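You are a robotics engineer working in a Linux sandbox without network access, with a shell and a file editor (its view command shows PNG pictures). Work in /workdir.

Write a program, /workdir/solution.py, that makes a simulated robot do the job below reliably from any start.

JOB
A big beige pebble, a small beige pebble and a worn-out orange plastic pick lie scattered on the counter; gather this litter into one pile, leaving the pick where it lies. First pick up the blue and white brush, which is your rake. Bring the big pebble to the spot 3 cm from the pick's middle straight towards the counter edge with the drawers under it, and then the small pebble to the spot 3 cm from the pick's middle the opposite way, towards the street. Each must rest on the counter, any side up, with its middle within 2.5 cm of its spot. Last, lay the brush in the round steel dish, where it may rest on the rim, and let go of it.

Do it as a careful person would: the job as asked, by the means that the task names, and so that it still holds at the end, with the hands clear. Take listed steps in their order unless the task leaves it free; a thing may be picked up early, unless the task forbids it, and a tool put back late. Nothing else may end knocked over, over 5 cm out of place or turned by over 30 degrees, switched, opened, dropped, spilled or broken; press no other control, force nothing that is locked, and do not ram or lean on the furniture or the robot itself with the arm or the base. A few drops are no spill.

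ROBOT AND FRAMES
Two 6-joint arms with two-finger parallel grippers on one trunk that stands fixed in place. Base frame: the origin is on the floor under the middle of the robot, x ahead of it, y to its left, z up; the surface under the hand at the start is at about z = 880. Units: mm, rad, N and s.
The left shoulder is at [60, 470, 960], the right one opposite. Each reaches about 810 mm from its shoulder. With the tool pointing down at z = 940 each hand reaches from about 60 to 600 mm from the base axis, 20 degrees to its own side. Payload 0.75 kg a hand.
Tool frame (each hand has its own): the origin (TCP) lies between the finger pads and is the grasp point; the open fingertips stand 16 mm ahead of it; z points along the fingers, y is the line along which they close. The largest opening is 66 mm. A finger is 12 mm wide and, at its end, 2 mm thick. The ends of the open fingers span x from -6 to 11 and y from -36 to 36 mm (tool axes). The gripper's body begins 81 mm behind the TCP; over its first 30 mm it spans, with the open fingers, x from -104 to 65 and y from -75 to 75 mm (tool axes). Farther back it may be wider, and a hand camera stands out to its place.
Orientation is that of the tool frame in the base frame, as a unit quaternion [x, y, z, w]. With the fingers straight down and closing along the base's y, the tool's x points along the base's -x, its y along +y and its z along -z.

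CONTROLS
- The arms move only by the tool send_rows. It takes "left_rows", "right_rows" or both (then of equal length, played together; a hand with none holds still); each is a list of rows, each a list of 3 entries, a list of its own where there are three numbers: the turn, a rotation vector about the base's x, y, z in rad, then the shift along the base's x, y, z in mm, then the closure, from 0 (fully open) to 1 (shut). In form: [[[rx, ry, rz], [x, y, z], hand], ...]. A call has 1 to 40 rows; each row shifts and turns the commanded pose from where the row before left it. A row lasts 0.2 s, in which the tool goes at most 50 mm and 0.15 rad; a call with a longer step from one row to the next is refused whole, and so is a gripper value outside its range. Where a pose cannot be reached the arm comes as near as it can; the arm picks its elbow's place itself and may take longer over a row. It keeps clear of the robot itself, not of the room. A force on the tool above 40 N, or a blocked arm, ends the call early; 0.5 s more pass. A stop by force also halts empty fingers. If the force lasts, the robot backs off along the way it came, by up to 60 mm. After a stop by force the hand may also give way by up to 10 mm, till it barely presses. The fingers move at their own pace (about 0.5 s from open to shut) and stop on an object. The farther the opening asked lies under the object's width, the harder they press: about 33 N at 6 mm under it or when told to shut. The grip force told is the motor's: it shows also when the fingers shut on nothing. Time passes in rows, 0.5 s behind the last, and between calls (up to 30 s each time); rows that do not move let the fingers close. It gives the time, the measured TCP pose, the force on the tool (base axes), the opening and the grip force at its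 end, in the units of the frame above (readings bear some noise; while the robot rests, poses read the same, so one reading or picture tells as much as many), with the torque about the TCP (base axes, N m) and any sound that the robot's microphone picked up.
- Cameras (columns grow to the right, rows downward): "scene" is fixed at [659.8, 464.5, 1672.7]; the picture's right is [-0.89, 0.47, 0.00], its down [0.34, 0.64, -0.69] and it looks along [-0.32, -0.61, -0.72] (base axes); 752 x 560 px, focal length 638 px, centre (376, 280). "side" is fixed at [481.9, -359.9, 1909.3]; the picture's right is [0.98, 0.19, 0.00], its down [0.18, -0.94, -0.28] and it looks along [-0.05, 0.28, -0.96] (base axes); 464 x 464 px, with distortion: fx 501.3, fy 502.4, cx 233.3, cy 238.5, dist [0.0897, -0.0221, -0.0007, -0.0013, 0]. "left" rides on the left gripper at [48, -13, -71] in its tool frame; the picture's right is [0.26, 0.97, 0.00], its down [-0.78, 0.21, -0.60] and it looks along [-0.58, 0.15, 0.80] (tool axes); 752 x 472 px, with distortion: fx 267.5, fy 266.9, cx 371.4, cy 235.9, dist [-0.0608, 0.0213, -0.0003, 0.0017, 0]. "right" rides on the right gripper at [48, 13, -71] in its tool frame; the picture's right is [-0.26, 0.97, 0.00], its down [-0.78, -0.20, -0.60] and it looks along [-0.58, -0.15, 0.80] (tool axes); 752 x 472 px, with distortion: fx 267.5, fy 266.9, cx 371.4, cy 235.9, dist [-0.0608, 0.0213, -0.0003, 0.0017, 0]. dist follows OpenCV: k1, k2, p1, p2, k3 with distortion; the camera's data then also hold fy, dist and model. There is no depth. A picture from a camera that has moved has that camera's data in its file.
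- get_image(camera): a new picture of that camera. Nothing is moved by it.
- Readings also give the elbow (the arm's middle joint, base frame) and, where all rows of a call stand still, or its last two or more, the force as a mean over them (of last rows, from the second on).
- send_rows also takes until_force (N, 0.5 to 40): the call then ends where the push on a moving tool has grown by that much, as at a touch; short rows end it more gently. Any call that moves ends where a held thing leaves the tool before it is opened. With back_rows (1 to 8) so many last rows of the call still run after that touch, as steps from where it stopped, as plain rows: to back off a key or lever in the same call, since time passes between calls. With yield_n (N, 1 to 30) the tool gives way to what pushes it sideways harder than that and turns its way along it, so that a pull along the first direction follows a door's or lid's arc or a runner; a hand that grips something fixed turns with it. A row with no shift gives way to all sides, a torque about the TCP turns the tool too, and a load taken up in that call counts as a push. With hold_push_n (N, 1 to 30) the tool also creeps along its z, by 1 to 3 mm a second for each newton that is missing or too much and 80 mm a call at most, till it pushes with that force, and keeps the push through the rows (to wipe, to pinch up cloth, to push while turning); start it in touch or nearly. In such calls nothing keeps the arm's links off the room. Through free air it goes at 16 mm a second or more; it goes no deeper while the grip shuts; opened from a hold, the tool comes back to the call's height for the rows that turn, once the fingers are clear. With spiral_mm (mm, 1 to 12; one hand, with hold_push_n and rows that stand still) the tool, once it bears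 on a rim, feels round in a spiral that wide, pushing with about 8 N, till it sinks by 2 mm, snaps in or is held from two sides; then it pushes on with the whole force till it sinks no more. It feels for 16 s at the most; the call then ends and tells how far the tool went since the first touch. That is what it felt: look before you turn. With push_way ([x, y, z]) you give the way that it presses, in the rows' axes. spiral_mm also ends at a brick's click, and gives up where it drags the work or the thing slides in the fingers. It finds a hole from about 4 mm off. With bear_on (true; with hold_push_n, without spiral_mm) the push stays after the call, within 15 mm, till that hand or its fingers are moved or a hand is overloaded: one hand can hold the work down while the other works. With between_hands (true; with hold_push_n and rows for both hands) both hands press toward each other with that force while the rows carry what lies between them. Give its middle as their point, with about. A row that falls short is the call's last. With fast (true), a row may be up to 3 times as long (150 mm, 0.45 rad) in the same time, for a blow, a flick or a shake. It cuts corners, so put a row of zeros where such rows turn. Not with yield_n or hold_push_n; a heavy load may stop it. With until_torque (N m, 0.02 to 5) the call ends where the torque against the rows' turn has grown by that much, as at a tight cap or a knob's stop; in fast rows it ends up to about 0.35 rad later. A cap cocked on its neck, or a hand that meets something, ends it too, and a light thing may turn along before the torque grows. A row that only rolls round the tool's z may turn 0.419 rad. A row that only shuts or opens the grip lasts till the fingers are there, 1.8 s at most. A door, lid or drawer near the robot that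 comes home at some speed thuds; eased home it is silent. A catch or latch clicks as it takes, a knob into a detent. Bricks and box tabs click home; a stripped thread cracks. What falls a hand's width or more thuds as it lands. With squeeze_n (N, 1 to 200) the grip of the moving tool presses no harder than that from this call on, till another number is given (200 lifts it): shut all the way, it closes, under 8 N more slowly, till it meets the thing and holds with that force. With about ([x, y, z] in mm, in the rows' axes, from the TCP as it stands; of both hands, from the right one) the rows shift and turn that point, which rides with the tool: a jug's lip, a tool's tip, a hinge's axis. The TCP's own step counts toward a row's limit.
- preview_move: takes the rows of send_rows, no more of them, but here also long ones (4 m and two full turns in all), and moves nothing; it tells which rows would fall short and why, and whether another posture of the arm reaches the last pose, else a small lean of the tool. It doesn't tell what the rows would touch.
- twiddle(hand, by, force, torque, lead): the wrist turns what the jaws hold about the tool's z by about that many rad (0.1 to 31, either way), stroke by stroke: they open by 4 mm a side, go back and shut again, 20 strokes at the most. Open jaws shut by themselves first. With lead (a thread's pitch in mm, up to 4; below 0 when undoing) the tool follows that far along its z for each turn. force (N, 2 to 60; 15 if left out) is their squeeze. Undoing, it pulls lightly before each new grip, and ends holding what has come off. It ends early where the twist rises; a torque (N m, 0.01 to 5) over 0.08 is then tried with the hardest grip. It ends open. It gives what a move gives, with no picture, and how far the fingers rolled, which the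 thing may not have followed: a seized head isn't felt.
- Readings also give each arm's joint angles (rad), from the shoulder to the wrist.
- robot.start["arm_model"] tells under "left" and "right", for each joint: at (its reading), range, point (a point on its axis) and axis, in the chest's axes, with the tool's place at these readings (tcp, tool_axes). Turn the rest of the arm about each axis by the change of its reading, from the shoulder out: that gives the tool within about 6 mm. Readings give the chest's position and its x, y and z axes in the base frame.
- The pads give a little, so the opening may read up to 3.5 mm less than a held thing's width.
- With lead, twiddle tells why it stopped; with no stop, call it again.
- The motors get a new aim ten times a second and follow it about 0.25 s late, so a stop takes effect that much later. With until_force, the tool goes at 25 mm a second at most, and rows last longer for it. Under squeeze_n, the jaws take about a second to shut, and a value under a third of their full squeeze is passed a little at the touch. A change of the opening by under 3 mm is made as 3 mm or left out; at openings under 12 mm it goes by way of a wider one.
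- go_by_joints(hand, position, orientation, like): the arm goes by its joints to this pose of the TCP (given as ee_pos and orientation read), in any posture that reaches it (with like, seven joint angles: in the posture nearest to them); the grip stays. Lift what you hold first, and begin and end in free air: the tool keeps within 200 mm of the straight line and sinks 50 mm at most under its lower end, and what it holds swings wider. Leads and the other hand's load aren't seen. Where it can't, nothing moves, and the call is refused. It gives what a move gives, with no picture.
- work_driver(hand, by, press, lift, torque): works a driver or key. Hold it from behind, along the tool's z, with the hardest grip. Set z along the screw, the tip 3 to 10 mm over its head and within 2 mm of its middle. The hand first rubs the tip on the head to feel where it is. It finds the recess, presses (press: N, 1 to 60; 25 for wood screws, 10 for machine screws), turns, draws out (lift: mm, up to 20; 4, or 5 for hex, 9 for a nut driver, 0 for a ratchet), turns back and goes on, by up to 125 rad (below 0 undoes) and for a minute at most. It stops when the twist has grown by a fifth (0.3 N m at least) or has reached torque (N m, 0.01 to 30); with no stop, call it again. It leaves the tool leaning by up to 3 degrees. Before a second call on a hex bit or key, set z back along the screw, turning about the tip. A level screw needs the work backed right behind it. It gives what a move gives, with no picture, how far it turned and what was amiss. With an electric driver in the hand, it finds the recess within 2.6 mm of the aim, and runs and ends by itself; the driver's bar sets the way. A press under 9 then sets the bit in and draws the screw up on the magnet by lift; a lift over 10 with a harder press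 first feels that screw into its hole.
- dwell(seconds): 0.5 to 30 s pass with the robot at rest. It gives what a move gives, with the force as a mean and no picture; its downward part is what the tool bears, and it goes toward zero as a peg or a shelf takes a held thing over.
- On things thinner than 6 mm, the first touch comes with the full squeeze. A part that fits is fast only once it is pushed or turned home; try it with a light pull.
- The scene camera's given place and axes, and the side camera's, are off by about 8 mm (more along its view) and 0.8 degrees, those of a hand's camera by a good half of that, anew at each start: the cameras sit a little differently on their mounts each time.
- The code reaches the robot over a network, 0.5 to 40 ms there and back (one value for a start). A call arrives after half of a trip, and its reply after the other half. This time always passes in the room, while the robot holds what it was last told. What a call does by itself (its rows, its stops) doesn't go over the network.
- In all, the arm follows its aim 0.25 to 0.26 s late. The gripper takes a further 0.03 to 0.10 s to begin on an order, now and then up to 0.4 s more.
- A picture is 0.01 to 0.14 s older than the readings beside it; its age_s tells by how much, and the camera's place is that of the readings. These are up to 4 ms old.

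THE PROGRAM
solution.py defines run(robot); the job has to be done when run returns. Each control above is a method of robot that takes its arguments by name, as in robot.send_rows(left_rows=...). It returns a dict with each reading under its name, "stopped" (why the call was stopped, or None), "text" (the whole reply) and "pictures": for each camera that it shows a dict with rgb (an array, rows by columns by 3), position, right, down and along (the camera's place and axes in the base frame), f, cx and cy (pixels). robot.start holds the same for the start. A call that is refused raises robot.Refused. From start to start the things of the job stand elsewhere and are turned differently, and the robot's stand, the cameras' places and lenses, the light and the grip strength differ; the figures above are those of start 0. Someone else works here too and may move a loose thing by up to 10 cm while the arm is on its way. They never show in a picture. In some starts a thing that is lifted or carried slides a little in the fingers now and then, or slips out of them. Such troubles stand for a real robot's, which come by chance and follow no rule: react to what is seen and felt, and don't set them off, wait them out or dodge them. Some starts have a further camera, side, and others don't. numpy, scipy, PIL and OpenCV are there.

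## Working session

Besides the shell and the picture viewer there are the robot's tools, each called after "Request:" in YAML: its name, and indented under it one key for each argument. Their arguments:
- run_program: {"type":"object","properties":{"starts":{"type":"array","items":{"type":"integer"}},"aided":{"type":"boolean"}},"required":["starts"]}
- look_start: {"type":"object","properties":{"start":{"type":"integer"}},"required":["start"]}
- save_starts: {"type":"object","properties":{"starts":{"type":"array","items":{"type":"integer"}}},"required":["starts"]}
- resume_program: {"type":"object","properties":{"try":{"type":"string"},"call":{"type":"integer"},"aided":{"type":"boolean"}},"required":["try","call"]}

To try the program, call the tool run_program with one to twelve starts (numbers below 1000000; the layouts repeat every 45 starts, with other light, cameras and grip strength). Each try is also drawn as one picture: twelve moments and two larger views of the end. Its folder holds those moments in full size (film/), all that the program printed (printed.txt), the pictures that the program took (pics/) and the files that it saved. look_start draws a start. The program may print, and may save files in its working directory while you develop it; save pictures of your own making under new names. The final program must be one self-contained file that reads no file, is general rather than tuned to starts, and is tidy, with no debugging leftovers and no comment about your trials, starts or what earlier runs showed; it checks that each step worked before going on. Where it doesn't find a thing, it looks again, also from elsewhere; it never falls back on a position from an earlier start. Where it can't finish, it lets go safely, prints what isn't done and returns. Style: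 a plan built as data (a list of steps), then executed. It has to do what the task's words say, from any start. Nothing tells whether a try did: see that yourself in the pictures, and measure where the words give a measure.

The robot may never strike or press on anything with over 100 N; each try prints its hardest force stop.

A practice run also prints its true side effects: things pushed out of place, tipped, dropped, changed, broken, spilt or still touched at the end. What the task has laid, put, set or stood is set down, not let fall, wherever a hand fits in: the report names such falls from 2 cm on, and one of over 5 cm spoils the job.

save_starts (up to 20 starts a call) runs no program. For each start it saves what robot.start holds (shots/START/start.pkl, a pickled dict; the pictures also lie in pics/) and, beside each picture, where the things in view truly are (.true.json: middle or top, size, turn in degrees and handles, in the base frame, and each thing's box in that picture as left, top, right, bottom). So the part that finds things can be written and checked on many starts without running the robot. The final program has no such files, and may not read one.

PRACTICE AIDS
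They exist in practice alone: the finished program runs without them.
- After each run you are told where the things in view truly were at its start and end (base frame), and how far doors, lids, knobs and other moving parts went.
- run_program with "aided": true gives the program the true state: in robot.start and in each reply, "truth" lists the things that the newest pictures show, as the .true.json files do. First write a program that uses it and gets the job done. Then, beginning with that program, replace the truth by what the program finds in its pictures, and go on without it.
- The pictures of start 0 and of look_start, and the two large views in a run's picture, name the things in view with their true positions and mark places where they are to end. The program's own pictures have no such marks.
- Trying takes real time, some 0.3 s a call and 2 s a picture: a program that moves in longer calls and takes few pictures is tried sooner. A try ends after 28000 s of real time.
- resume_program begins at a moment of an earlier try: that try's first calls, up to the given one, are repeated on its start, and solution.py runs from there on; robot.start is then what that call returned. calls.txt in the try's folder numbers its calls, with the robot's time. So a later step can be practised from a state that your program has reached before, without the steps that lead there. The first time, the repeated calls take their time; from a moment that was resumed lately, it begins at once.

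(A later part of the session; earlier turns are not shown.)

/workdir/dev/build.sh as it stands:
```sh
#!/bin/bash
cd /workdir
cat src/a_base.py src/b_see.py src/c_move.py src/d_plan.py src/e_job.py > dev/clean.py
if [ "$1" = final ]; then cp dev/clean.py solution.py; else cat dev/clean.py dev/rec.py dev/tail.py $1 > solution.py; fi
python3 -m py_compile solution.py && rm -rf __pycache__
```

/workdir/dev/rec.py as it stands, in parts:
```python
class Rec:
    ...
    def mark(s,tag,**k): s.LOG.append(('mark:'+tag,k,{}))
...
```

View /workdir/view/a.png

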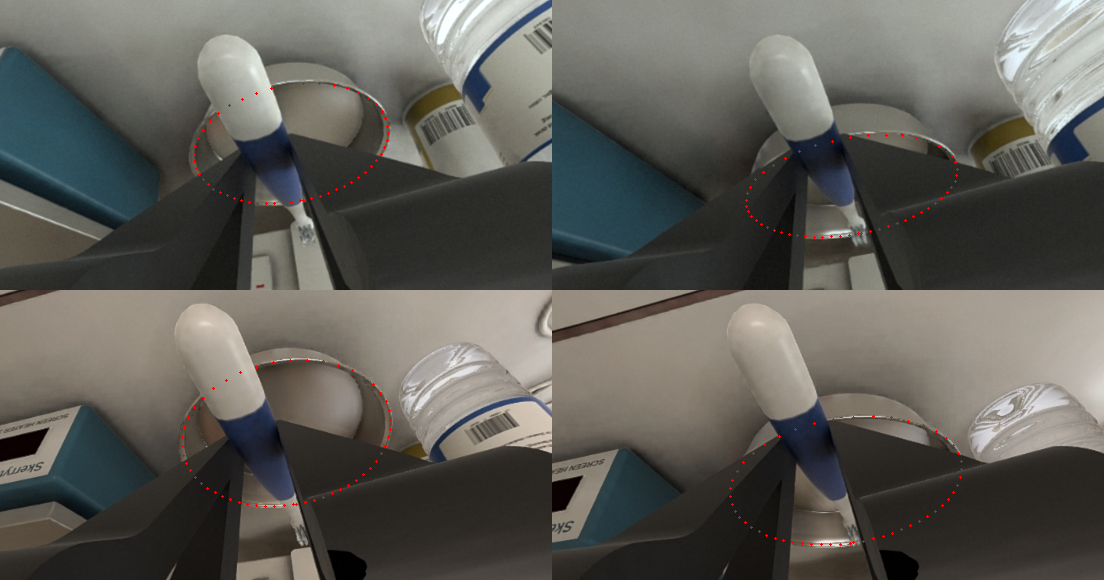

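```bash
cd /workdir && cat > dev/exp8.py <<'E'


_below=dish_is_below
def dish_is_below(shot,middle):
    r=_below(shot,middle); REC.mark('below',r=r,dish=middle,fake=False); return r
E
dev/build.sh dev/exp8.py
```

```text
(no output)
```

Request:
run_program:
  starts: [229,231,235,236,237,238,240,241,244,248]
  aided: true

```text
start 229: the program ran to its end; ended at 359 s after 232 calls; force stops 0; side effects: none; picture: runs/020_start229/film.png
truly, at the start (base frame, mm): board brush middle [299.0, -268.0, 888.0], turned -130.0 degrees; pebble middle [425.0, 137.0, 885.0], turned -11.0 degrees; repair counter middle [636.0, 176.0, 441.0], turned -90.0 degrees; pebble middle [377.0, 124.0, 884.0], turned 100.0 degrees; steel parts dish middle [664.0, -200.0, 901.0], turned 91.0 degrees; heater temperature dial middle [546.0, -460.0, 917.0], turned to 0.0 degrees (shut -135.0, open 135.0); heater switch middle [550.0, -508.0, 918.0], turned to -9.0 degrees (shut -9.0, open 9.0); screen heater middle [625.0, -435.0, 926.0], turned -90.0 degrees; screen cleaner trigger middle [555.0, -589.0, 1060.0], turned to -0.0 degrees (shut 0.0, open 20.0); orange opening pick middle [422.0, -154.0, 880.0], turned -90.0 degrees; lid middle [605.0, -78.0, 1090.0], turned 180.0 degrees; screen cleaner middle [555.0, -620.0, 992.0], turned -90.0 degrees; tool drawer middle [417.0, -13.0, 761.0], slid to 0.0 (shut 0.0, open 340.0); cleaning alcohol bottle middle [605.0, -78.0, 986.0], turned -180.0 degrees; yellowed printed case middle [574.0, 154.0, 885.0], turned -91.0 degrees; hutch socket switch middle [760.0, -257.0, 985.0], turned to -8.0 degrees (shut -8.0, open 8.0)
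truly, at the end (base frame, mm): board brush middle [624.0, -201.0, 923.0], turned 0.0 degrees; pebble middle [394.0, -157.0, 885.0], turned 97.0 degrees; repair counter middle [636.0, 176.0, 441.0], turned -90.0 degrees; pebble middle [463.0, -157.0, 884.0], turned 148.0 degrees; steel parts dish middle [664.0, -200.0, 901.0], turned 91.0 degrees; heater temperature dial middle [546.0, -460.0, 917.0], turned to 0.0 degrees (shut -135.0, open 135.0); heater switch middle [550.0, -508.0, 918.0], turned to -9.0 degrees (shut -9.0, open 9.0); screen heater middle [625.0, -435.0, 926.0], turned -90.0 degrees; orange opening pick middle [422.0, -154.0, 880.0], turned -90.0 degrees; screen cleaner trigger middle [555.0, -589.0, 1060.0], turned to -0.0 degrees (shut 0.0, open 20.0); lid middle [605.0, -78.0, 1090.0], turned 180.0 degrees; screen cleaner middle [555.0, -620.0, 992.0], turned -90.0 degrees; cleaning alcohol bottle middle [605.0, -78.0, 986.0], turned -180.0 degrees; hutch socket switch middle [760.0, -257.0, 985.0], turned to -8.0 degrees (shut -8.0, open 8.0); lid middle [700.0, -72.0, 1070.0], turned 180.0 degrees; contact cleaner can middle [700.0, -72.0, 977.0], turned 180.0 degrees
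truly, parts that move: heater temperature dial turns from -135 (shut) to 135 (open) degrees: 0 at the start, 0 to 0 on the way, 0 at the end; heater switch turns from -9 (shut) to 9 (open) degrees: -9 at the start, -9 to -9 on the way, -9 at the end; screen cleaner trigger turns from 0 (shut) to 20 (open) degrees: -0 at the start, -0 to -0 on the way, -0 at the end; tool drawer slides from 0 (shut) to 340 (open) mm: 0 at the start, 0 to 0 on the way, 0 at the end; hutch socket switch turns from -8 (shut) to 8 (open) degrees: -8 at the start, -8 to -8 on the way, -8 at the end; battery drawer slides from 0 (shut) to 340 (open) mm: 0 at the start, 0 to 0 on the way, 0 at the end; ticket drawer slides from 0 (shut) to 340 (open) mm: 0 at the start, 0 to 0 on the way, 0 at the end
Trying again: the place for the brush has changed.
Both pebbles lie by the pick and the brush lies in the dish.

start 231: the program ran to its end; ended at 340 s after 216 calls; force stops 0; side effects: none; picture: runs/020_start231/film.png
truly, at the start (base frame, mm): board brush middle [298.0, -289.0, 888.0], turned 84.0 degrees; pebble middle [302.0, 240.0, 885.0], turned 69.0 degrees; repair counter middle [636.0, 226.0, 441.0], turned -90.0 degrees; pebble middle [430.0, 2.0, 884.0], turned -94.0 degrees; steel parts dish middle [581.0, -162.0, 901.0], turned -103.0 degrees; orange opening pick middle [401.0, -152.0, 880.0], turned -90.0 degrees; lid middle [605.0, -28.0, 1090.0], turned 180.0 degrees; cleaning alcohol bottle middle [605.0, -28.0, 986.0], turned -180.0 degrees; tool drawer middle [417.0, 37.0, 761.0], slid to 0.0 (shut 0.0, open 340.0); heater temperature dial middle [546.0, -410.0, 917.0], turned to 0.0 degrees (shut -135.0, open 135.0); yellowed printed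 case middle [574.0, 204.0, 885.0], turned -91.0 degrees; white usb cable middle [623.0, 100.0, 885.0]; heater switch middle [550.0, -458.0, 918.0], turned to -9.0 degrees (shut -9.0, open 9.0); screen heater middle [625.0, -385.0, 926.0], turned -90.0 degrees; ticket drawer middle [416.0, -415.0, 752.0], slid to 0.0 (shut 0.0, open 340.0); lid middle [700.0, -22.0, 1070.0], turned 180.0 degrees
truly, at the end (base frame, mm): board brush middle [543.0, -164.0, 923.0], turned -1.0 degrees; pebble middle [373.0, -156.0, 885.0], turned -16.0 degrees; repair counter middle [636.0, 226.0, 441.0], turned -90.0 degrees; pebble middle [437.0, -153.0, 884.0], turned -104.0 degrees; steel parts dish middle [581.0, -162.0, 901.0], turned -103.0 degrees; orange opening pick middle [401.0, -152.0, 880.0], turned -90.0 degrees; lid middle [605.0, -28.0, 1090.0], turned 180.0 degrees; cleaning alcohol bottle middle [605.0, -28.0, 986.0], turned -180.0 degrees; heater temperature dial middle [546.0, -410.0, 917.0], turned to 0.0 degrees (shut -135.0, open 135.0); heater switch middle [550.0, -458.0, 918.0], turned to -9.0 degrees (shut -9.0, open 9.0); tool drawer middle [417.0, 37.0, 761.0], slid to 0.0 (shut 0.0, open 340.0); screen heater middle [625.0, -385.0, 926.0], turned -90.0 degrees; ticket drawer middle [416.0, -415.0, 752.0], slid to 0.0 (shut 0.0, open 340.0); lid middle [700.0, -22.0, 1070.0], turned 180.0 degrees; screen cleaner trigger middle [555.0, -539.0, 1060.0], turned to -0.0 degrees (shut 0.0, open 20.0); contact cleaner can middle [700.0, -22.0, 977.0], turned 180.0 degrees
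truly, parts that move: tool drawer slides from 0 (shut) to 340 (open) mm: 0 at the start, 0 to 0 on the way, 0 at the end; heater temperature dial turns from -135 (shut) to 135 (open) degrees: 0 at the start, 0 to 0 on the way, 0 at the end; heater switch turns from -9 (shut) to 9 (open) degrees: -9 at the start, -9 to -9 on the way, -9 at the end; ticket drawer slides from 0 (shut) to 340 (open) mm: 0 at the start, 0 to 0 on the way, 0 at the end; screen cleaner trigger turns from 0 (shut) to 20 (open) degrees: -0 at the start, -0 to -0 on the way, -0 at the end; battery drawer slides from 0 (shut) to 340 (open) mm: 0 at the start, 0 to 0 on the way, 0 at the end; hutch socket switch turns from -8 (shut) to 8 (open) degrees: -8 at the start, -8 to -8 on the way, -8 at the end
Trying again: the place for the brush has changed.
Both pebbles lie by the pick and the brush lies in the dish.

start 235: the program ran to its end; ended at 343 s after 196 calls; force stops 0; side effects: none; picture: runs/020_start235/film.png
truly, at the start (base frame, mm): board brush middle [401.0, -372.0, 888.0], turned -61.0 degrees; pebble middle [243.0, -18.0, 885.0], turned -33.0 degrees; repair counter middle [636.0, 176.0, 441.0], turned -90.0 degrees; pebble middle [362.0, -40.0, 884.0], turned -89.0 degrees; steel parts dish middle [567.0, -212.0, 901.0], turned -81.0 degrees; orange opening pick middle [321.0, -215.0, 880.0], turned -90.0 degrees; tool drawer middle [417.0, -13.0, 761.0], slid to 0.0 (shut 0.0, open 340.0); lid middle [605.0, -78.0, 1090.0], turned 180.0 degrees; cleaning alcohol bottle middle [605.0, -78.0, 986.0], turned -180.0 degrees; heater temperature dial middle [546.0, -460.0, 917.0], turned to 0.0 degrees (shut -135.0, open 135.0); yellowed printed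 case middle [574.0, 154.0, 885.0], turned -91.0 degrees; heater switch middle [550.0, -508.0, 918.0], turned to -9.0 degrees (shut -9.0, open 9.0); white usb cable middle [623.0, 50.0, 885.0]; screen heater middle [625.0, -435.0, 926.0], turned -90.0 degrees; ticket drawer middle [416.0, -465.0, 752.0], slid to 0.0 (shut 0.0, open 340.0); screen cleaner middle [555.0, -620.0, 992.0], turned -90.0 degrees
truly, at the end (base frame, mm): board brush middle [537.0, -195.0, 922.0], turned -27.0 degrees; pebble middle [295.0, -213.0, 885.0], turned -7.0 degrees; repair counter middle [636.0, 176.0, 441.0], turned -90.0 degrees; pebble middle [358.0, -215.0, 884.0], turned -116.0 degrees; steel parts dish middle [567.0, -212.0, 901.0], turned -81.0 degrees; orange opening pick middle [321.0, -215.0, 880.0], turned -90.0 degrees; heater temperature dial middle [546.0, -460.0, 917.0], turned to 0.0 degrees (shut -135.0, open 135.0); heater switch middle [550.0, -508.0, 918.0], turned to -9.0 degrees (shut -9.0, open 9.0); screen heater middle [625.0, -435.0, 926.0], turned -90.0 degrees; lid middle [605.0, -78.0, 1090.0], turned 180.0 degrees; ticket drawer middle [416.0, -465.0, 752.0], slid to 0.0 (shut 0.0, open 340.0); screen cleaner middle [555.0, -620.0, 992.0], turned -90.0 degrees; cleaning alcohol bottle middle [605.0, -78.0, 986.0], turned -180.0 degrees
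truly, parts that move: tool drawer slides from 0 (shut) to 340 (open) mm: 0 at the start, 0 to 0 on the way, 0 at the end; heater temperature dial turns from -135 (shut) to 135 (open) degrees: 0 at the start, 0 to 0 on the way, 0 at the end; heater switch turns from -9 (shut) to 9 (open) degrees: -9 at the start, -9 to -9 on the way, -9 at the end; ticket drawer slides from 0 (shut) to 340 (open) mm: 0 at the start, 0 to 0 on the way, 0 at the end; screen cleaner trigger turns from 0 (shut) to 20 (open) degrees: -0 at the start, -0 to -0 on the way, -0 at the end; hutch socket switch turns from -8 (shut) to 8 (open) degrees: -8 at the start, -8 to -8 on the way, -8 at the end; battery drawer slides from 0 (shut) to 340 (open) mm: 0 at the start, 0 to 0 on the way, 0 at the end
Both pebbles lie by the pick and the brush lies in the dish.

start 236: the program ran to its end; ended at 360 s after 226 calls; force stops 0; side effects: none; picture: runs/020_start236/film.png
truly, at the start (base frame, mm): board brush middle [265.0, -349.0, 888.0], turned -115.0 degrees; pebble middle [356.0, 154.0, 885.0], turned 159.0 degrees; repair counter middle [636.0, 176.0, 441.0], turned -90.0 degrees; pebble middle [471.0, 90.0, 884.0], turned -3.0 degrees; steel parts dish middle [640.0, -214.0, 901.0], turned 93.0 degrees; orange opening pick middle [391.0, -21.0, 880.0], turned -90.0 degrees; lid middle [605.0, -78.0, 1090.0], turned 180.0 degrees; tool drawer middle [417.0, -13.0, 761.0], slid to 0.0 (shut 0.0, open 340.0); yellowed printed case middle [574.0, 154.0, 885.0], turned -91.0 degrees; cleaning alcohol bottle middle [605.0, -78.0, 986.0], turned -180.0 degrees; white usb cable middle [623.0, 50.0, 885.0]; heater temperature dial middle [546.0, -460.0, 917.0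], turned to 0.0 degrees (shut -135.0, open 135.0); lid middle [700.0, -72.0, 1070.0], turned 180.0 degrees; silver foil battery middle [625.0, 249.0, 885.0], turned -109.0 degrees; usb cable plug middle [681.0, 64.0, 884.0], turned -128.0 degrees; screen heater middle [625.0, -435.0, 926.0], turned -90.0 degrees
truly, at the end (base frame, mm): board brush middle [604.0, -208.0, 922.0], turned -4.0 degrees; pebble middle [362.0, -21.0, 885.0], turned -139.0 degrees; repair counter middle [636.0, 176.0, 441.0], turned -90.0 degrees; pebble middle [429.0, -21.0, 884.0], turned 85.0 degrees; steel parts dish middle [640.0, -214.0, 901.0], turned 94.0 degrees; orange opening pick middle [391.0, -21.0, 880.0], turned -90.0 degrees; lid middle [605.0, -78.0, 1090.0], turned 180.0 degrees; cleaning alcohol bottle middle [605.0, -78.0, 986.0], turned -180.0 degrees; heater temperature dial middle [546.0, -460.0, 917.0], turned to 0.0 degrees (shut -135.0, open 135.0); tool drawer middle [417.0, -13.0, 761.0], slid to 0.0 (shut 0.0, open 340.0); lid middle [700.0, -72.0, 1070.0], turned 180.0 degrees; screen heater middle [625.0, -435.0, 926.0], turned -90.0 degrees; contact cleaner can middle [700.0, -72.0, 977.0], turned 180.0 degrees
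truly, parts that move: tool drawer slides from 0 (shut) to 340 (open) mm: 0 at the start, 0 to 0 on the way, 0 at the end; heater temperature dial turns from -135 (shut) to 135 (open) degrees: 0 at the start, 0 to 0 on the way, 0 at the end; screen cleaner trigger turns from 0 (shut) to 20 (open) degrees: -0 at the start, -0 to -0 on the way, -0 at the end; ticket drawer slides from 0 (shut) to 340 (open) mm: 0 at the start, 0 to 0 on the way, 0 at the end; hutch socket switch turns from -8 (shut) to 8 (open) degrees: -8 at the start, -8 to -8 on the way, -8 at the end; heater switch turns from -9 (shut) to 9 (open) degrees: -9 at the start, -9 to -9 on the way, -9 at the end; battery drawer slides from 0 (shut) to 340 (open) mm: 0 at the start, 0 to 0 on the way, 0 at the end
Trying again: the brush has slipped out of the fingers.
Both pebbles lie by the pick and the brush lies in the dish.

start 237: the program ran to its end; ended at 291 s after 168 calls; force stops 0; side effects: none; picture: runs/020_start237/film.png
truly, at the start (base frame, mm): board brush middle [370.0, -132.0, 888.0], turned -151.0 degrees; pebble middle [258.0, 39.0, 885.0], turned -45.0 degrees; repair counter middle [636.0, 226.0, 441.0], turned -90.0 degrees; pebble middle [452.0, 166.0, 884.0], turned 175.0 degrees; steel parts dish middle [579.0, -189.0, 901.0], turned -89.0 degrees; orange opening pick middle [419.0, 19.0, 880.0], turned -90.0 degrees; lid middle [605.0, -28.0, 1090.0], turned 180.0 degrees; cleaning alcohol bottle middle [605.0, -28.0, 986.0], turned 180.0 degrees; tool drawer middle [417.0, 37.0, 761.0], slid to 0.0 (shut 0.0, open 340.0); yellowed printed case middle [574.0, 204.0, 885.0], turned -91.0 degrees; heater temperature dial middle [546.0,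 -410.0, 917.0], turned to 0.0 degrees (shut -135.0, open 135.0); white usb cable middle [623.0, 100.0, 885.0]; lid middle [700.0, -22.0, 1070.0], turned 180.0 degrees; screen heater middle [625.0, -385.0, 926.0], turned -90.0 degrees; heater switch middle [550.0, -458.0, 918.0], turned to -9.0 degrees (shut -9.0, open 9.0); contact cleaner can middle [700.0, -22.0, 977.0], turned 180.0 degrees
truly, at the end (base frame, mm): board brush middle [548.0, -183.0, 922.0], turned -5.0 degrees; pebble middle [384.0, 17.0, 885.0], turned -114.0 degrees; repair counter middle [636.0, 226.0, 441.0], turned -90.0 degrees; pebble middle [456.0, 19.0, 884.0], turned 173.0 degrees; steel parts dish middle [579.0, -189.0, 901.0], turned -89.0 degrees; orange opening pick middle [419.0, 19.0, 880.0], turned -90.0 degrees; lid middle [605.0, -28.0, 1090.0], turned 180.0 degrees; cleaning alcohol bottle middle [605.0, -28.0, 986.0], turned 180.0 degrees; tool drawer middle [417.0, 37.0, 761.0], slid to 0.0 (shut 0.0, open 340.0); heater temperature dial middle [546.0, -410.0, 917.0], turned to 0.0 degrees (shut -135.0, open 135.0); lid middle [700.0, -22.0, 1070.0], turned 180.0 degrees; screen heater middle [625.0, -385.0, 926.0], turned -90.0 degrees; heater switch middle [550.0, -458.0, 918.0], turned to -9.0 degrees (shut -9.0, open 9.0); contact cleaner can middle [700.0, -22.0, 977.0], turned 180.0 degrees; white usb cable middle [623.0, 100.0, 885.0]
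truly, parts that move: tool drawer slides from 0 (shut) to 340 (open) mm: 0 at the start, 0 to 0 on the way, 0 at the end; heater temperature dial turns from -135 (shut) to 135 (open) degrees: 0 at the start, 0 to 0 on the way, 0 at the end; heater switch turns from -9 (shut) to 9 (open) degrees: -9 at the start, -9 to -9 on the way, -9 at the end; screen cleaner trigger turns from 0 (shut) to 20 (open) degrees: -0 at the start, -0 to -0 on the way, -0 at the end; hutch socket switch turns from -8 (shut) to 8 (open) degrees: -8 at the start, -8 to -8 on the way, -8 at the end; ticket drawer slides from 0 (shut) to 340 (open) mm: 0 at the start, 0 to 0 on the way, 0 at the end; battery drawer slides from 0 (shut) to 340 (open) mm: 0 at the start, 0 to 0 on the way, 0 at the end
Trying again: the place for the brush has changed.
Both pebbles lie by the pick and the brush lies in the dish.

start 238: the program ran to its end; ended at 330 s after 203 calls; force stops 0; side effects: none; picture: runs/020_start238/film.png
truly, at the start (base frame, mm): board brush middle [384.0, -231.0, 888.0], turned -44.0 degrees; pebble middle [340.0, 8.0, 885.0], turned 179.0 degrees; repair counter middle [686.0, 126.0, 441.0], turned -90.0 degrees; pebble middle [354.0, 58.0, 884.0], turned 174.0 degrees; steel parts dish middle [640.0, -245.0, 901.0], turned -90.0 degrees; orange opening pick middle [537.0, -102.0, 880.0], turned -90.0 degrees; lid middle [655.0, -128.0, 1090.0], turned 180.0 degrees; cleaning alcohol bottle middle [655.0, -128.0, 986.0], turned 180.0 degrees; tool drawer middle [467.0, -63.0, 761.0], slid to 0.0 (shut 0.0, open 340.0); yellowed printed case middle [624.0, 104.0, 885.0], turned -91.0 degrees; heater temperature dial middle [596.0, -510.0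, 917.0], turned to 0.0 degrees (shut -135.0, open 135.0); lid middle [750.0, -122.0, 1070.0], turned 180.0 degrees; contact cleaner can middle [750.0, -122.0, 977.0], turned 180.0 degrees; white usb cable middle [673.0, 0.0, 885.0]; ticket drawer middle [465.0, -515.0, 752.0], slid to 0.0 (shut 0.0, open 340.0); screen heater middle [675.0, -485.0, 926.0], turned -90.0 degrees
truly, at the end (base frame, mm): board brush middle [609.0, -249.0, 922.0], turned 4.0 degrees; pebble middle [503.0, -101.0, 885.0], turned 151.0 degrees; repair counter middle [686.0, 126.0, 441.0], turned -90.0 degrees; pebble middle [573.0, -98.0, 884.0], turned -99.0 degrees; steel parts dish middle [640.0, -245.0, 901.0], turned -90.0 degrees; orange opening pick middle [537.0, -102.0, 880.0], turned -90.0 degrees; lid middle [655.0, -128.0, 1090.0], turned 180.0 degrees; cleaning alcohol bottle middle [655.0, -128.0, 986.0], turned 180.0 degrees; tool drawer middle [467.0, -63.0, 761.0], slid to 0.0 (shut 0.0, open 340.0); heater temperature dial middle [596.0, -510.0, 917.0], turned to 0.0 degrees (shut -135.0, open 135.0); lid middle [750.0, -122.0, 1070.0], turned 180.0 degrees; contact cleaner can middle [750.0, -122.0, 977.0], turned 180.0 degrees; white usb cable middle [673.0, 0.0, 885.0]; ticket drawer middle [465.0, -515.0, 752.0], slid to 0.0 (shut 0.0, open 340.0); screen heater middle [675.0, -485.0, 926.0], turned -90.0 degrees; heater switch middle [600.0, -558.0, 918.0], turned to -9.0 degrees (shut -9.0, open 9.0)
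truly, parts that move: tool drawer slides from 0 (shut) to 340 (open) mm: 0 at the start, 0 to 0 on the way, 0 at the end; heater temperature dial turns from -135 (shut) to 135 (open) degrees: 0 at the start, 0 to 0 on the way, 0 at the end; ticket drawer slides from 0 (shut) to 340 (open) mm: 0 at the start, 0 to 0 on the way, 0 at the end; heater switch turns from -9 (shut) to 9 (open) degrees: -9 at the start, -9 to -9 on the way, -9 at the end; screen cleaner trigger turns from 0 (shut) to 20 (open) degrees: -0 at the start, -0 to -0 on the way, -0 at the end; hutch socket switch turns from -8 (shut) to 8 (open) degrees: -8 at the start, -8 to -8 on the way, -8 at the end; battery drawer slides from 0 (shut) to 340 (open) mm: 0 at the start, 0 to 0 on the way, 0 at the end
Trying again: the brush is no longer under the hand.
Trying again: the place for the brush has changed.
Both pebbles lie by the pick and the brush lies in the dish.

start 240: the program ran to its end; ended at 326 s after 138 calls; force stops 2, the hardest at 40 N; side effects: board brush lies in screw dish, not on its rim; picture: runs/020_start240/film.png
truly, at the start (base frame, mm): board brush middle [310.0, -161.0, 888.0], turned 87.0 degrees; pebble middle [458.0, 17.0, 885.0], turned 155.0 degrees; repair counter middle [686.0, 226.0, 441.0], turned -90.0 degrees; pebble middle [372.0, 100.0, 884.0], turned -96.0 degrees; steel parts dish middle [640.0, -145.0, 901.0], turned -90.0 degrees; orange opening pick middle [378.0, -95.0, 880.0], turned -90.0 degrees; tool drawer middle [467.0, 37.0, 761.0], slid to 0.0 (shut 0.0, open 340.0); heater temperature dial middle [596.0, -410.0, 917.0], turned to 0.0 degrees (shut -135.0, open 135.0); lid middle [655.0, -28.0, 1090.0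], turned 180.0 degrees; heater switch middle [600.0, -458.0, 918.0], turned to -9.0 degrees (shut -9.0, open 9.0); cleaning alcohol bottle middle [655.0, -28.0, 986.0], turned -180.0 degrees; yellowed printed case middle [624.0, 204.0, 885.0], turned -91.0 degrees; screen cleaner trigger middle [605.0, -539.0, 1060.0], turned to -0.0 degrees (shut 0.0, open 20.0); screen heater middle [675.0, -385.0, 926.0], turned -90.0 degrees; ticket drawer middle [466.0, -415.0, 752.0], slid to 0.0 (shut 0.0, open 340.0); white usb cable middle [673.0, 100.0, 885.0]
truly, at the end (base frame, mm): board brush middle [310.0, -161.0, 888.0], turned 87.0 degrees; pebble middle [458.0, 17.0, 885.0], turned 155.0 degrees; repair counter middle [686.0, 226.0, 441.0], turned -90.0 degrees; pebble middle [372.0, 100.0, 884.0], turned -96.0 degrees; steel parts dish middle [640.0, -145.0, 901.0], turned -90.0 degrees; orange opening pick middle [378.0, -95.0, 880.0], turned -90.0 degrees; tool drawer middle [467.0, 37.0, 761.0], slid to 0.0 (shut 0.0, open 340.0)
truly, parts that move: tool drawer slides from 0 (shut) to 340 (open) mm: 0 at the start, 0 to 0 on the way, 0 at the end; heater temperature dial turns from -135 (shut) to 135 (open) degrees: 0 at the start, 0 to 0 on the way, 0 at the end; heater switch turns from -9 (shut) to 9 (open) degrees: -9 at the start, -9 to -9 on the way, -9 at the end; screen cleaner trigger turns from 0 (shut) to 20 (open) degrees: -0 at the start, -0 to -0 on the way, -0 at the end; ticket drawer slides from 0 (shut) to 340 (open) mm: 0 at the start, 0 to 0 on the way, 0 at the end; battery drawer slides from 0 (shut) to 340 (open) mm: 0 at the start, 0 to 0 on the way, 0 at the end; hutch socket switch turns from -8 (shut) to 8 (open) degrees: -8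 at the start, -8 to -8 on the way, -8 at the end
Trying again: not all things were seen on the counter.
Trying again: not all things were seen on the counter.
Trying again: not all things were seen on the counter.
Trying again: the arm has met resistance.
Trying again: the arm has met resistance.
Stopped: no view of the counter is within reach. Not done: find the litter and the brush; find the dish; pick up the brush; rake the big pebble to its spot; rake the small pebble to its spot; lay the brush in the dish; see that the pile still holds; draw the hand clear.

start 241: the program ran to its end; ended at 254 s after 155 calls; force stops 0; side effects: none; picture: runs/020_start241/film.png
truly, at the start (base frame, mm): board brush middle [332.0, -265.0, 888.0], turned -116.0 degrees; pebble middle [401.0, 91.0, 885.0], turned -48.0 degrees; repair counter middle [686.0, 226.0, 441.0], turned -90.0 degrees; pebble middle [491.0, 102.0, 884.0], turned -10.0 degrees; steel parts dish middle [688.0, -173.0, 901.0], turned -176.0 degrees; orange opening pick middle [448.0, -70.0, 880.0], turned -90.0 degrees; tool drawer middle [467.0, 37.0, 761.0], slid to 0.0 (shut 0.0, open 340.0); lid middle [655.0, -28.0, 1090.0], turned 180.0 degrees; cleaning alcohol bottle middle [655.0, -28.0, 986.0], turned 180.0 degrees; yellowed printed case middle [624.0, 204.0, 885.0], turned -91.0 degrees; heater temperature dial middle [596.0, -410.0, 917.0], turned to 0.0 degrees (shut -135.0, open 135.0); white usb cable middle [673.0, 100.0, 885.0]; heater switch middle [600.0, -458.0, 918.0], turned to -9.0 degrees (shut -9.0, open 9.0)
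truly, at the end (base frame, mm): board brush middle [654.0, -171.0, 922.0], turned -3.0 degrees; pebble middle [419.0, -72.0, 885.0], turned -15.0 degrees; repair counter middle [686.0, 226.0, 441.0], turned -90.0 degrees; pebble middle [487.0, -66.0, 884.0], turned -20.0 degrees; steel parts dish middle [688.0, -173.0, 901.0], turned -176.0 degrees; orange opening pick middle [448.0, -70.0, 880.0], turned -90.0 degrees; lid middle [655.0, -28.0, 1090.0], turned 180.0 degrees; cleaning alcohol bottle middle [655.0, -28.0, 986.0], turned 180.0 degrees; heater temperature dial middle [596.0, -410.0, 917.0], turned to 0.0 degrees (shut -135.0, open 135.0); tool drawer middle [467.0, 37.0, 761.0], slid to 0.0 (shut 0.0, open 340.0); heater switch middle [600.0, -458.0, 918.0], turned to -9.0 degrees (shut -9.0, open 9.0)
truly, parts that move: tool drawer slides from 0 (shut) to 340 (open) mm: 0 at the start, 0 to 0 on the way, 0 at the end; heater temperature dial turns from -135 (shut) to 135 (open) degrees: 0 at the start, 0 to 0 on the way, 0 at the end; heater switch turns from -9 (shut) to 9 (open) degrees: -9 at the start, -9 to -9 on the way, -9 at the end; screen cleaner trigger turns from 0 (shut) to 20 (open) degrees: -0 at the start, -0 to -0 on the way, -0 at the end; ticket drawer slides from 0 (shut) to 340 (open) mm: 0 at the start, 0 to 0 on the way, 0 at the end; battery drawer slides from 0 (shut) to 340 (open) mm: 0 at the start, 0 to 0 on the way, 0 at the end; hutch socket switch turns from -8 (shut) to 8 (open) degrees: -8 at the start, -8 to -8 on the way, -8 at the end
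Both pebbles lie by the pick and the brush lies in the dish.

start 244: the program ran to its end; ended at 813 s after 459 calls; force stops 0; side effects: none; picture: runs/020_start244/film.png
truly, at the start (base frame, mm): board brush middle [317.0, -284.0, 888.0], turned -78.0 degrees; pebble middle [282.0, 29.0, 885.0], turned 114.0 degrees; repair counter middle [636.0, 226.0, 441.0], turned -90.0 degrees; pebble middle [511.0, 13.0, 884.0], turned -94.0 degrees; steel parts dish middle [661.0, -169.0, 901.0], turned -180.0 degrees; orange opening pick middle [328.0, -42.0, 880.0], turned -90.0 degrees; heater temperature dial middle [546.0, -410.0, 917.0], turned to 0.0 degrees (shut -135.0, open 135.0); tool drawer middle [417.0, 37.0, 761.0], slid to 0.0 (shut 0.0, open 340.0); lid middle [605.0, -28.0, 1090.0], turned 180.0 degrees; cleaning alcohol bottle middle [605.0, -28.0, 986.0], turned -180.0 degrees; screen heater middle [625.0, -385.0, 926.0], turned -90.0 degrees; yellowed printed case middle [574.0, 204.0, 885.0], turned -91.0 degrees; screen cleaner trigger middle [555.0, -539.0, 1060.0], turned to -0.0 degrees (shut 0.0, open 20.0); white usb cable middle [623.0, 100.0, 885.0]; lid middle [700.0, -22.0, 1070.0], turned 180.0 degrees; contact cleaner can middle [700.0, -22.0, 977.0], turned 180.0 degrees
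truly, at the end (base frame, mm): board brush middle [619.0, -168.0, 923.0], turned 0.0 degrees; pebble middle [302.0, -41.0, 885.0], turned 149.0 degrees; repair counter middle [636.0, 226.0, 441.0], turned -90.0 degrees; pebble middle [368.0, -45.0, 884.0], turned -69.0 degrees; steel parts dish middle [661.0, -169.0, 901.0], turned -180.0 degrees; orange opening pick middle [328.0, -42.0, 880.0], turned -90.0 degrees; heater temperature dial middle [546.0, -410.0, 917.0], turned to 0.0 degrees (shut -135.0, open 135.0); lid middle [605.0, -28.0, 1090.0], turned 180.0 degrees; cleaning alcohol bottle middle [605.0, -28.0, 986.0], turned -180.0 degrees; screen heater middle [625.0, -385.0, 926.0], turned -90.0 degrees; screen cleaner trigger middle [555.0, -539.0, 1060.0], turned to -0.0 degrees (shut 0.0, open 20.0); tool drawer middle [417.0, 37.0, 761.0], slid to 0.0 (shut 0.0, open 340.0); lid middle [700.0, -22.0, 1070.0], turned 180.0 degrees; contact cleaner can middle [700.0, -22.0, 977.0], turned 180.0 degrees; hutch socket switch middle [760.0, -207.0, 985.0], turned to -8.0 degrees (shut -8.0, open 8.0); screen cleaner middle [555.0, -570.0, 992.0], turned -90.0 degrees
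truly, parts that move: heater temperature dial turns from -135 (shut) to 135 (open) degrees: 0 at the start, 0 to 0 on the way, 0 at the end; tool drawer slides from 0 (shut) to 340 (open) mm: 0 at the start, 0 to 0 on the way, 0 at the end; screen cleaner trigger turns from 0 (shut) to 20 (open) degrees: -0 at the start, -0 to -0 on the way, -0 at the end; hutch socket switch turns from -8 (shut) to 8 (open) degrees: -8 at the start, -8 to -8 on the way, -8 at the end; heater switch turns from -9 (shut) to 9 (open) degrees: -9 at the start, -9 to -9 on the way, -9 at the end; ticket drawer slides from 0 (shut) to 340 (open) mm: 0 at the start, 0 to 0 on the way, 0 at the end; battery drawer slides from 0 (shut) to 340 (open) mm: 0 at the start, 0 to 0 on the way, 0 at the end
Both pebbles lie by the pick and the brush lies in the dish.

start 248: the program ran to its end; ended at 393 s after 241 calls; force stops 0; side effects: none; picture: runs/020_start248/film.png
truly, at the start (base frame, mm): board brush middle [322.0, -310.0, 888.0], turned -148.0 degrees; pebble middle [445.0, 18.0, 885.0], turned 33.0 degrees; repair counter middle [636.0, 176.0, 441.0], turned -90.0 degrees; pebble middle [531.0, 43.0, 884.0], turned -84.0 degrees; steel parts dish middle [626.0, -216.0, 901.0], turned -176.0 degrees; orange opening pick middle [458.0, -184.0, 880.0], turned -90.0 degrees; tool drawer middle [417.0, -13.0, 761.0], slid to 0.0 (shut 0.0, open 340.0); lid middle [605.0, -78.0, 1090.0], turned 180.0 degrees; yellowed printed case middle [574.0, 154.0, 885.0], turned -91.0 degrees; heater temperature dial middle [546.0, -460.0, 917.0], turned to 0.0 degrees (shut -135.0, open 135.0); cleaning alcohol bottle middle [605.0, -78.0, 986.0], turned 180.0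 degrees; white usb cable middle [623.0, 50.0, 885.0]; heater switch middle [550.0, -508.0, 918.0], turned to -9.0 degrees (shut -9.0, open 9.0); screen heater middle [625.0, -435.0, 926.0], turned -90.0 degrees; screen cleaner trigger middle [555.0, -589.0, 1060.0], turned to -0.0 degrees (shut 0.0, open 20.0); ticket drawer middle [415.0, -465.0, 752.0], slid to 0.0 (shut 0.0, open 340.0)
truly, at the end (base frame, mm): board brush middle [593.0, -217.0, 922.0], turned -4.0 degrees; pebble middle [430.0, -186.0, 885.0], turned 10.0 degrees; repair counter middle [636.0, 176.0, 441.0], turned -90.0 degrees; pebble middle [490.0, -187.0, 884.0], turned -25.0 degrees; steel parts dish middle [626.0, -216.0, 901.0], turned -176.0 degrees; orange opening pick middle [458.0, -184.0, 880.0], turned -90.0 degrees; lid middle [605.0, -78.0, 1090.0], turned 180.0 degrees; heater temperature dial middle [546.0, -460.0, 917.0], turned to 0.0 degrees (shut -135.0, open 135.0); cleaning alcohol bottle middle [605.0, -78.0, 986.0], turned 180.0 degrees; heater switch middle [550.0, -508.0, 918.0], turned to -9.0 degrees (shut -9.0, open 9.0); screen heater middle [625.0, -435.0, 926.0], turned -90.0 degrees; screen cleaner trigger middle [555.0, -589.0, 1060.0], turned to -0.0 degrees (shut 0.0, open 20.0); ticket drawer middle [415.0, -465.0, 752.0], slid to 0.0 (shut 0.0, open 340.0); lid middle [700.0, -72.0, 1070.0], turned 180.0 degrees; tool drawer middle [417.0, -13.0, 761.0], slid to 0.0 (shut 0.0, open 340.0); contact cleaner can middle [700.0, -72.0, 977.0], turned 180.0 degrees
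truly, parts that move: tool drawer slides from 0 (shut) to 340 (open) mm: 0 at the start, 0 to 0 on the way, 0 at the end; heater temperature dial turns from -135 (shut) to 135 (open) degrees: 0 at the start, 0 to 0 on the way, 0 at the end; heater switch turns from -9 (shut) to 9 (open) degrees: -9 at the start, -9 to -9 on the way, -9 at the end; screen cleaner trigger turns from 0 (shut) to 20 (open) degrees: -0 at the start, -0 to -0 on the way, -0 at the end; ticket drawer slides from 0 (shut) to 340 (open) mm: 0 at the start, 0 to 0 on the way, 0 at the end; hutch socket switch turns from -8 (shut) to 8 (open) degrees: -8 at the start, -8 to -8 on the way, -8 at the end; battery drawer slides from 0 (shut) to 340 (open) mm: 0 at the start, 0 to 0 on the way, 0 at the end
Both pebbles lie by the pick and the brush lies in the dish.
```

```bash
cd /workdir; ls; ls runs | tail -15; cat dev/build.sh; cat runs/020_start240/printed.txt | head -60; cat runs/020_start240/calls.txt | head -60
```

```text
dev
pics
runs
shots
solution.py
src
src_v1
src_v2
start0
view
018_start14
018_start3
018_start34
019_start3
019_start34
020_start229
020_start231
020_start235
020_start236
020_start237
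020_start238
020_start240
020_start241
020_start244
020_start248
#!/bin/bash
cd /workdir
cat src/a_base.py src/b_see.py src/c_move.py src/d_plan.py src/e_job.py > dev/clean.py
if [ "$1" = final ]; then cp dev/clean.py solution.py; else cat dev/clean.py dev/rec.py dev/tail.py $1 > solution.py; fi
python3 -m py_compile solution.py && rm -rf __pycache__
Trying again: not all things were seen on the counter.
Trying again: not all things were seen on the counter.
Trying again: not all things were seen on the counter.
Trying again: the arm has met resistance.
Trying again: the arm has met resistance.
Stopped: no view of the counter is within reach. Not done: find the litter and the brush; find the dish; pick up the brush; rake the big pebble to its spot; rake the small pebble to its spot; lay the brush in the dish; see that the pile still holds; draw the hand clear.
1 3.0 s send_rows
2 5.3 s send_rows
3 5.3 s get_image
4 11.1 s send_rows
5 11.1 s get_image
6 17.6 s send_rows
7 17.7 s get_image
8 23.1 s send_rows
9 23.1 s get_image
10 25.6 s send_rows
11 25.6 s get_image
12 29.4 s send_rows
13 29.4 s get_image
14 31.6 s send_rows
15 31.6 s get_image
16 36.5 s send_rows
17 36.6 s get_image
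18 39.7 s send_rows
19 39.8 s get_image
20 42.8 s send_rows
21 42.9 s get_image
22 47.8 s send_rows
23 47.9 s get_image
24 51.2 s send_rows
25 51.3 s get_image
26 56.5 s send_rows
27 56.5 s get_image
28 64.3 s send_rows
29 64.3 s get_image
30 65.8 s send_rows
31 68.8 s send_rows
32 68.8 s get_image
33 77.0 s send_rows
34 77.0 s get_image
35 79.8 s send_rows
36 79.8 s get_image
37 82.7 s send_rows
38 82.7 s get_image
39 85.5 s send_rows
40 85.5 s get_image
41 89.5 s send_rows
42 89.5 s get_image
43 96.5 s send_rows
44 96.5 s get_image
45 102.7 s send_rows
46 102.7 s get_image
47 109.1 s send_rows
48 109.1 s get_image
49 116.5 s send_rows
50 116.5 s get_image
51 121.4 s send_rows
52 121.4 s get_image
53 127.4 s send_rows
54 127.4 s get_image
55 136.5 s send_rows
56 138.4 s send_rows
57 138.4 s get_image
58 146.2 s send_rows
59 146.2 s get_image
60 148.8 s send_rows
```

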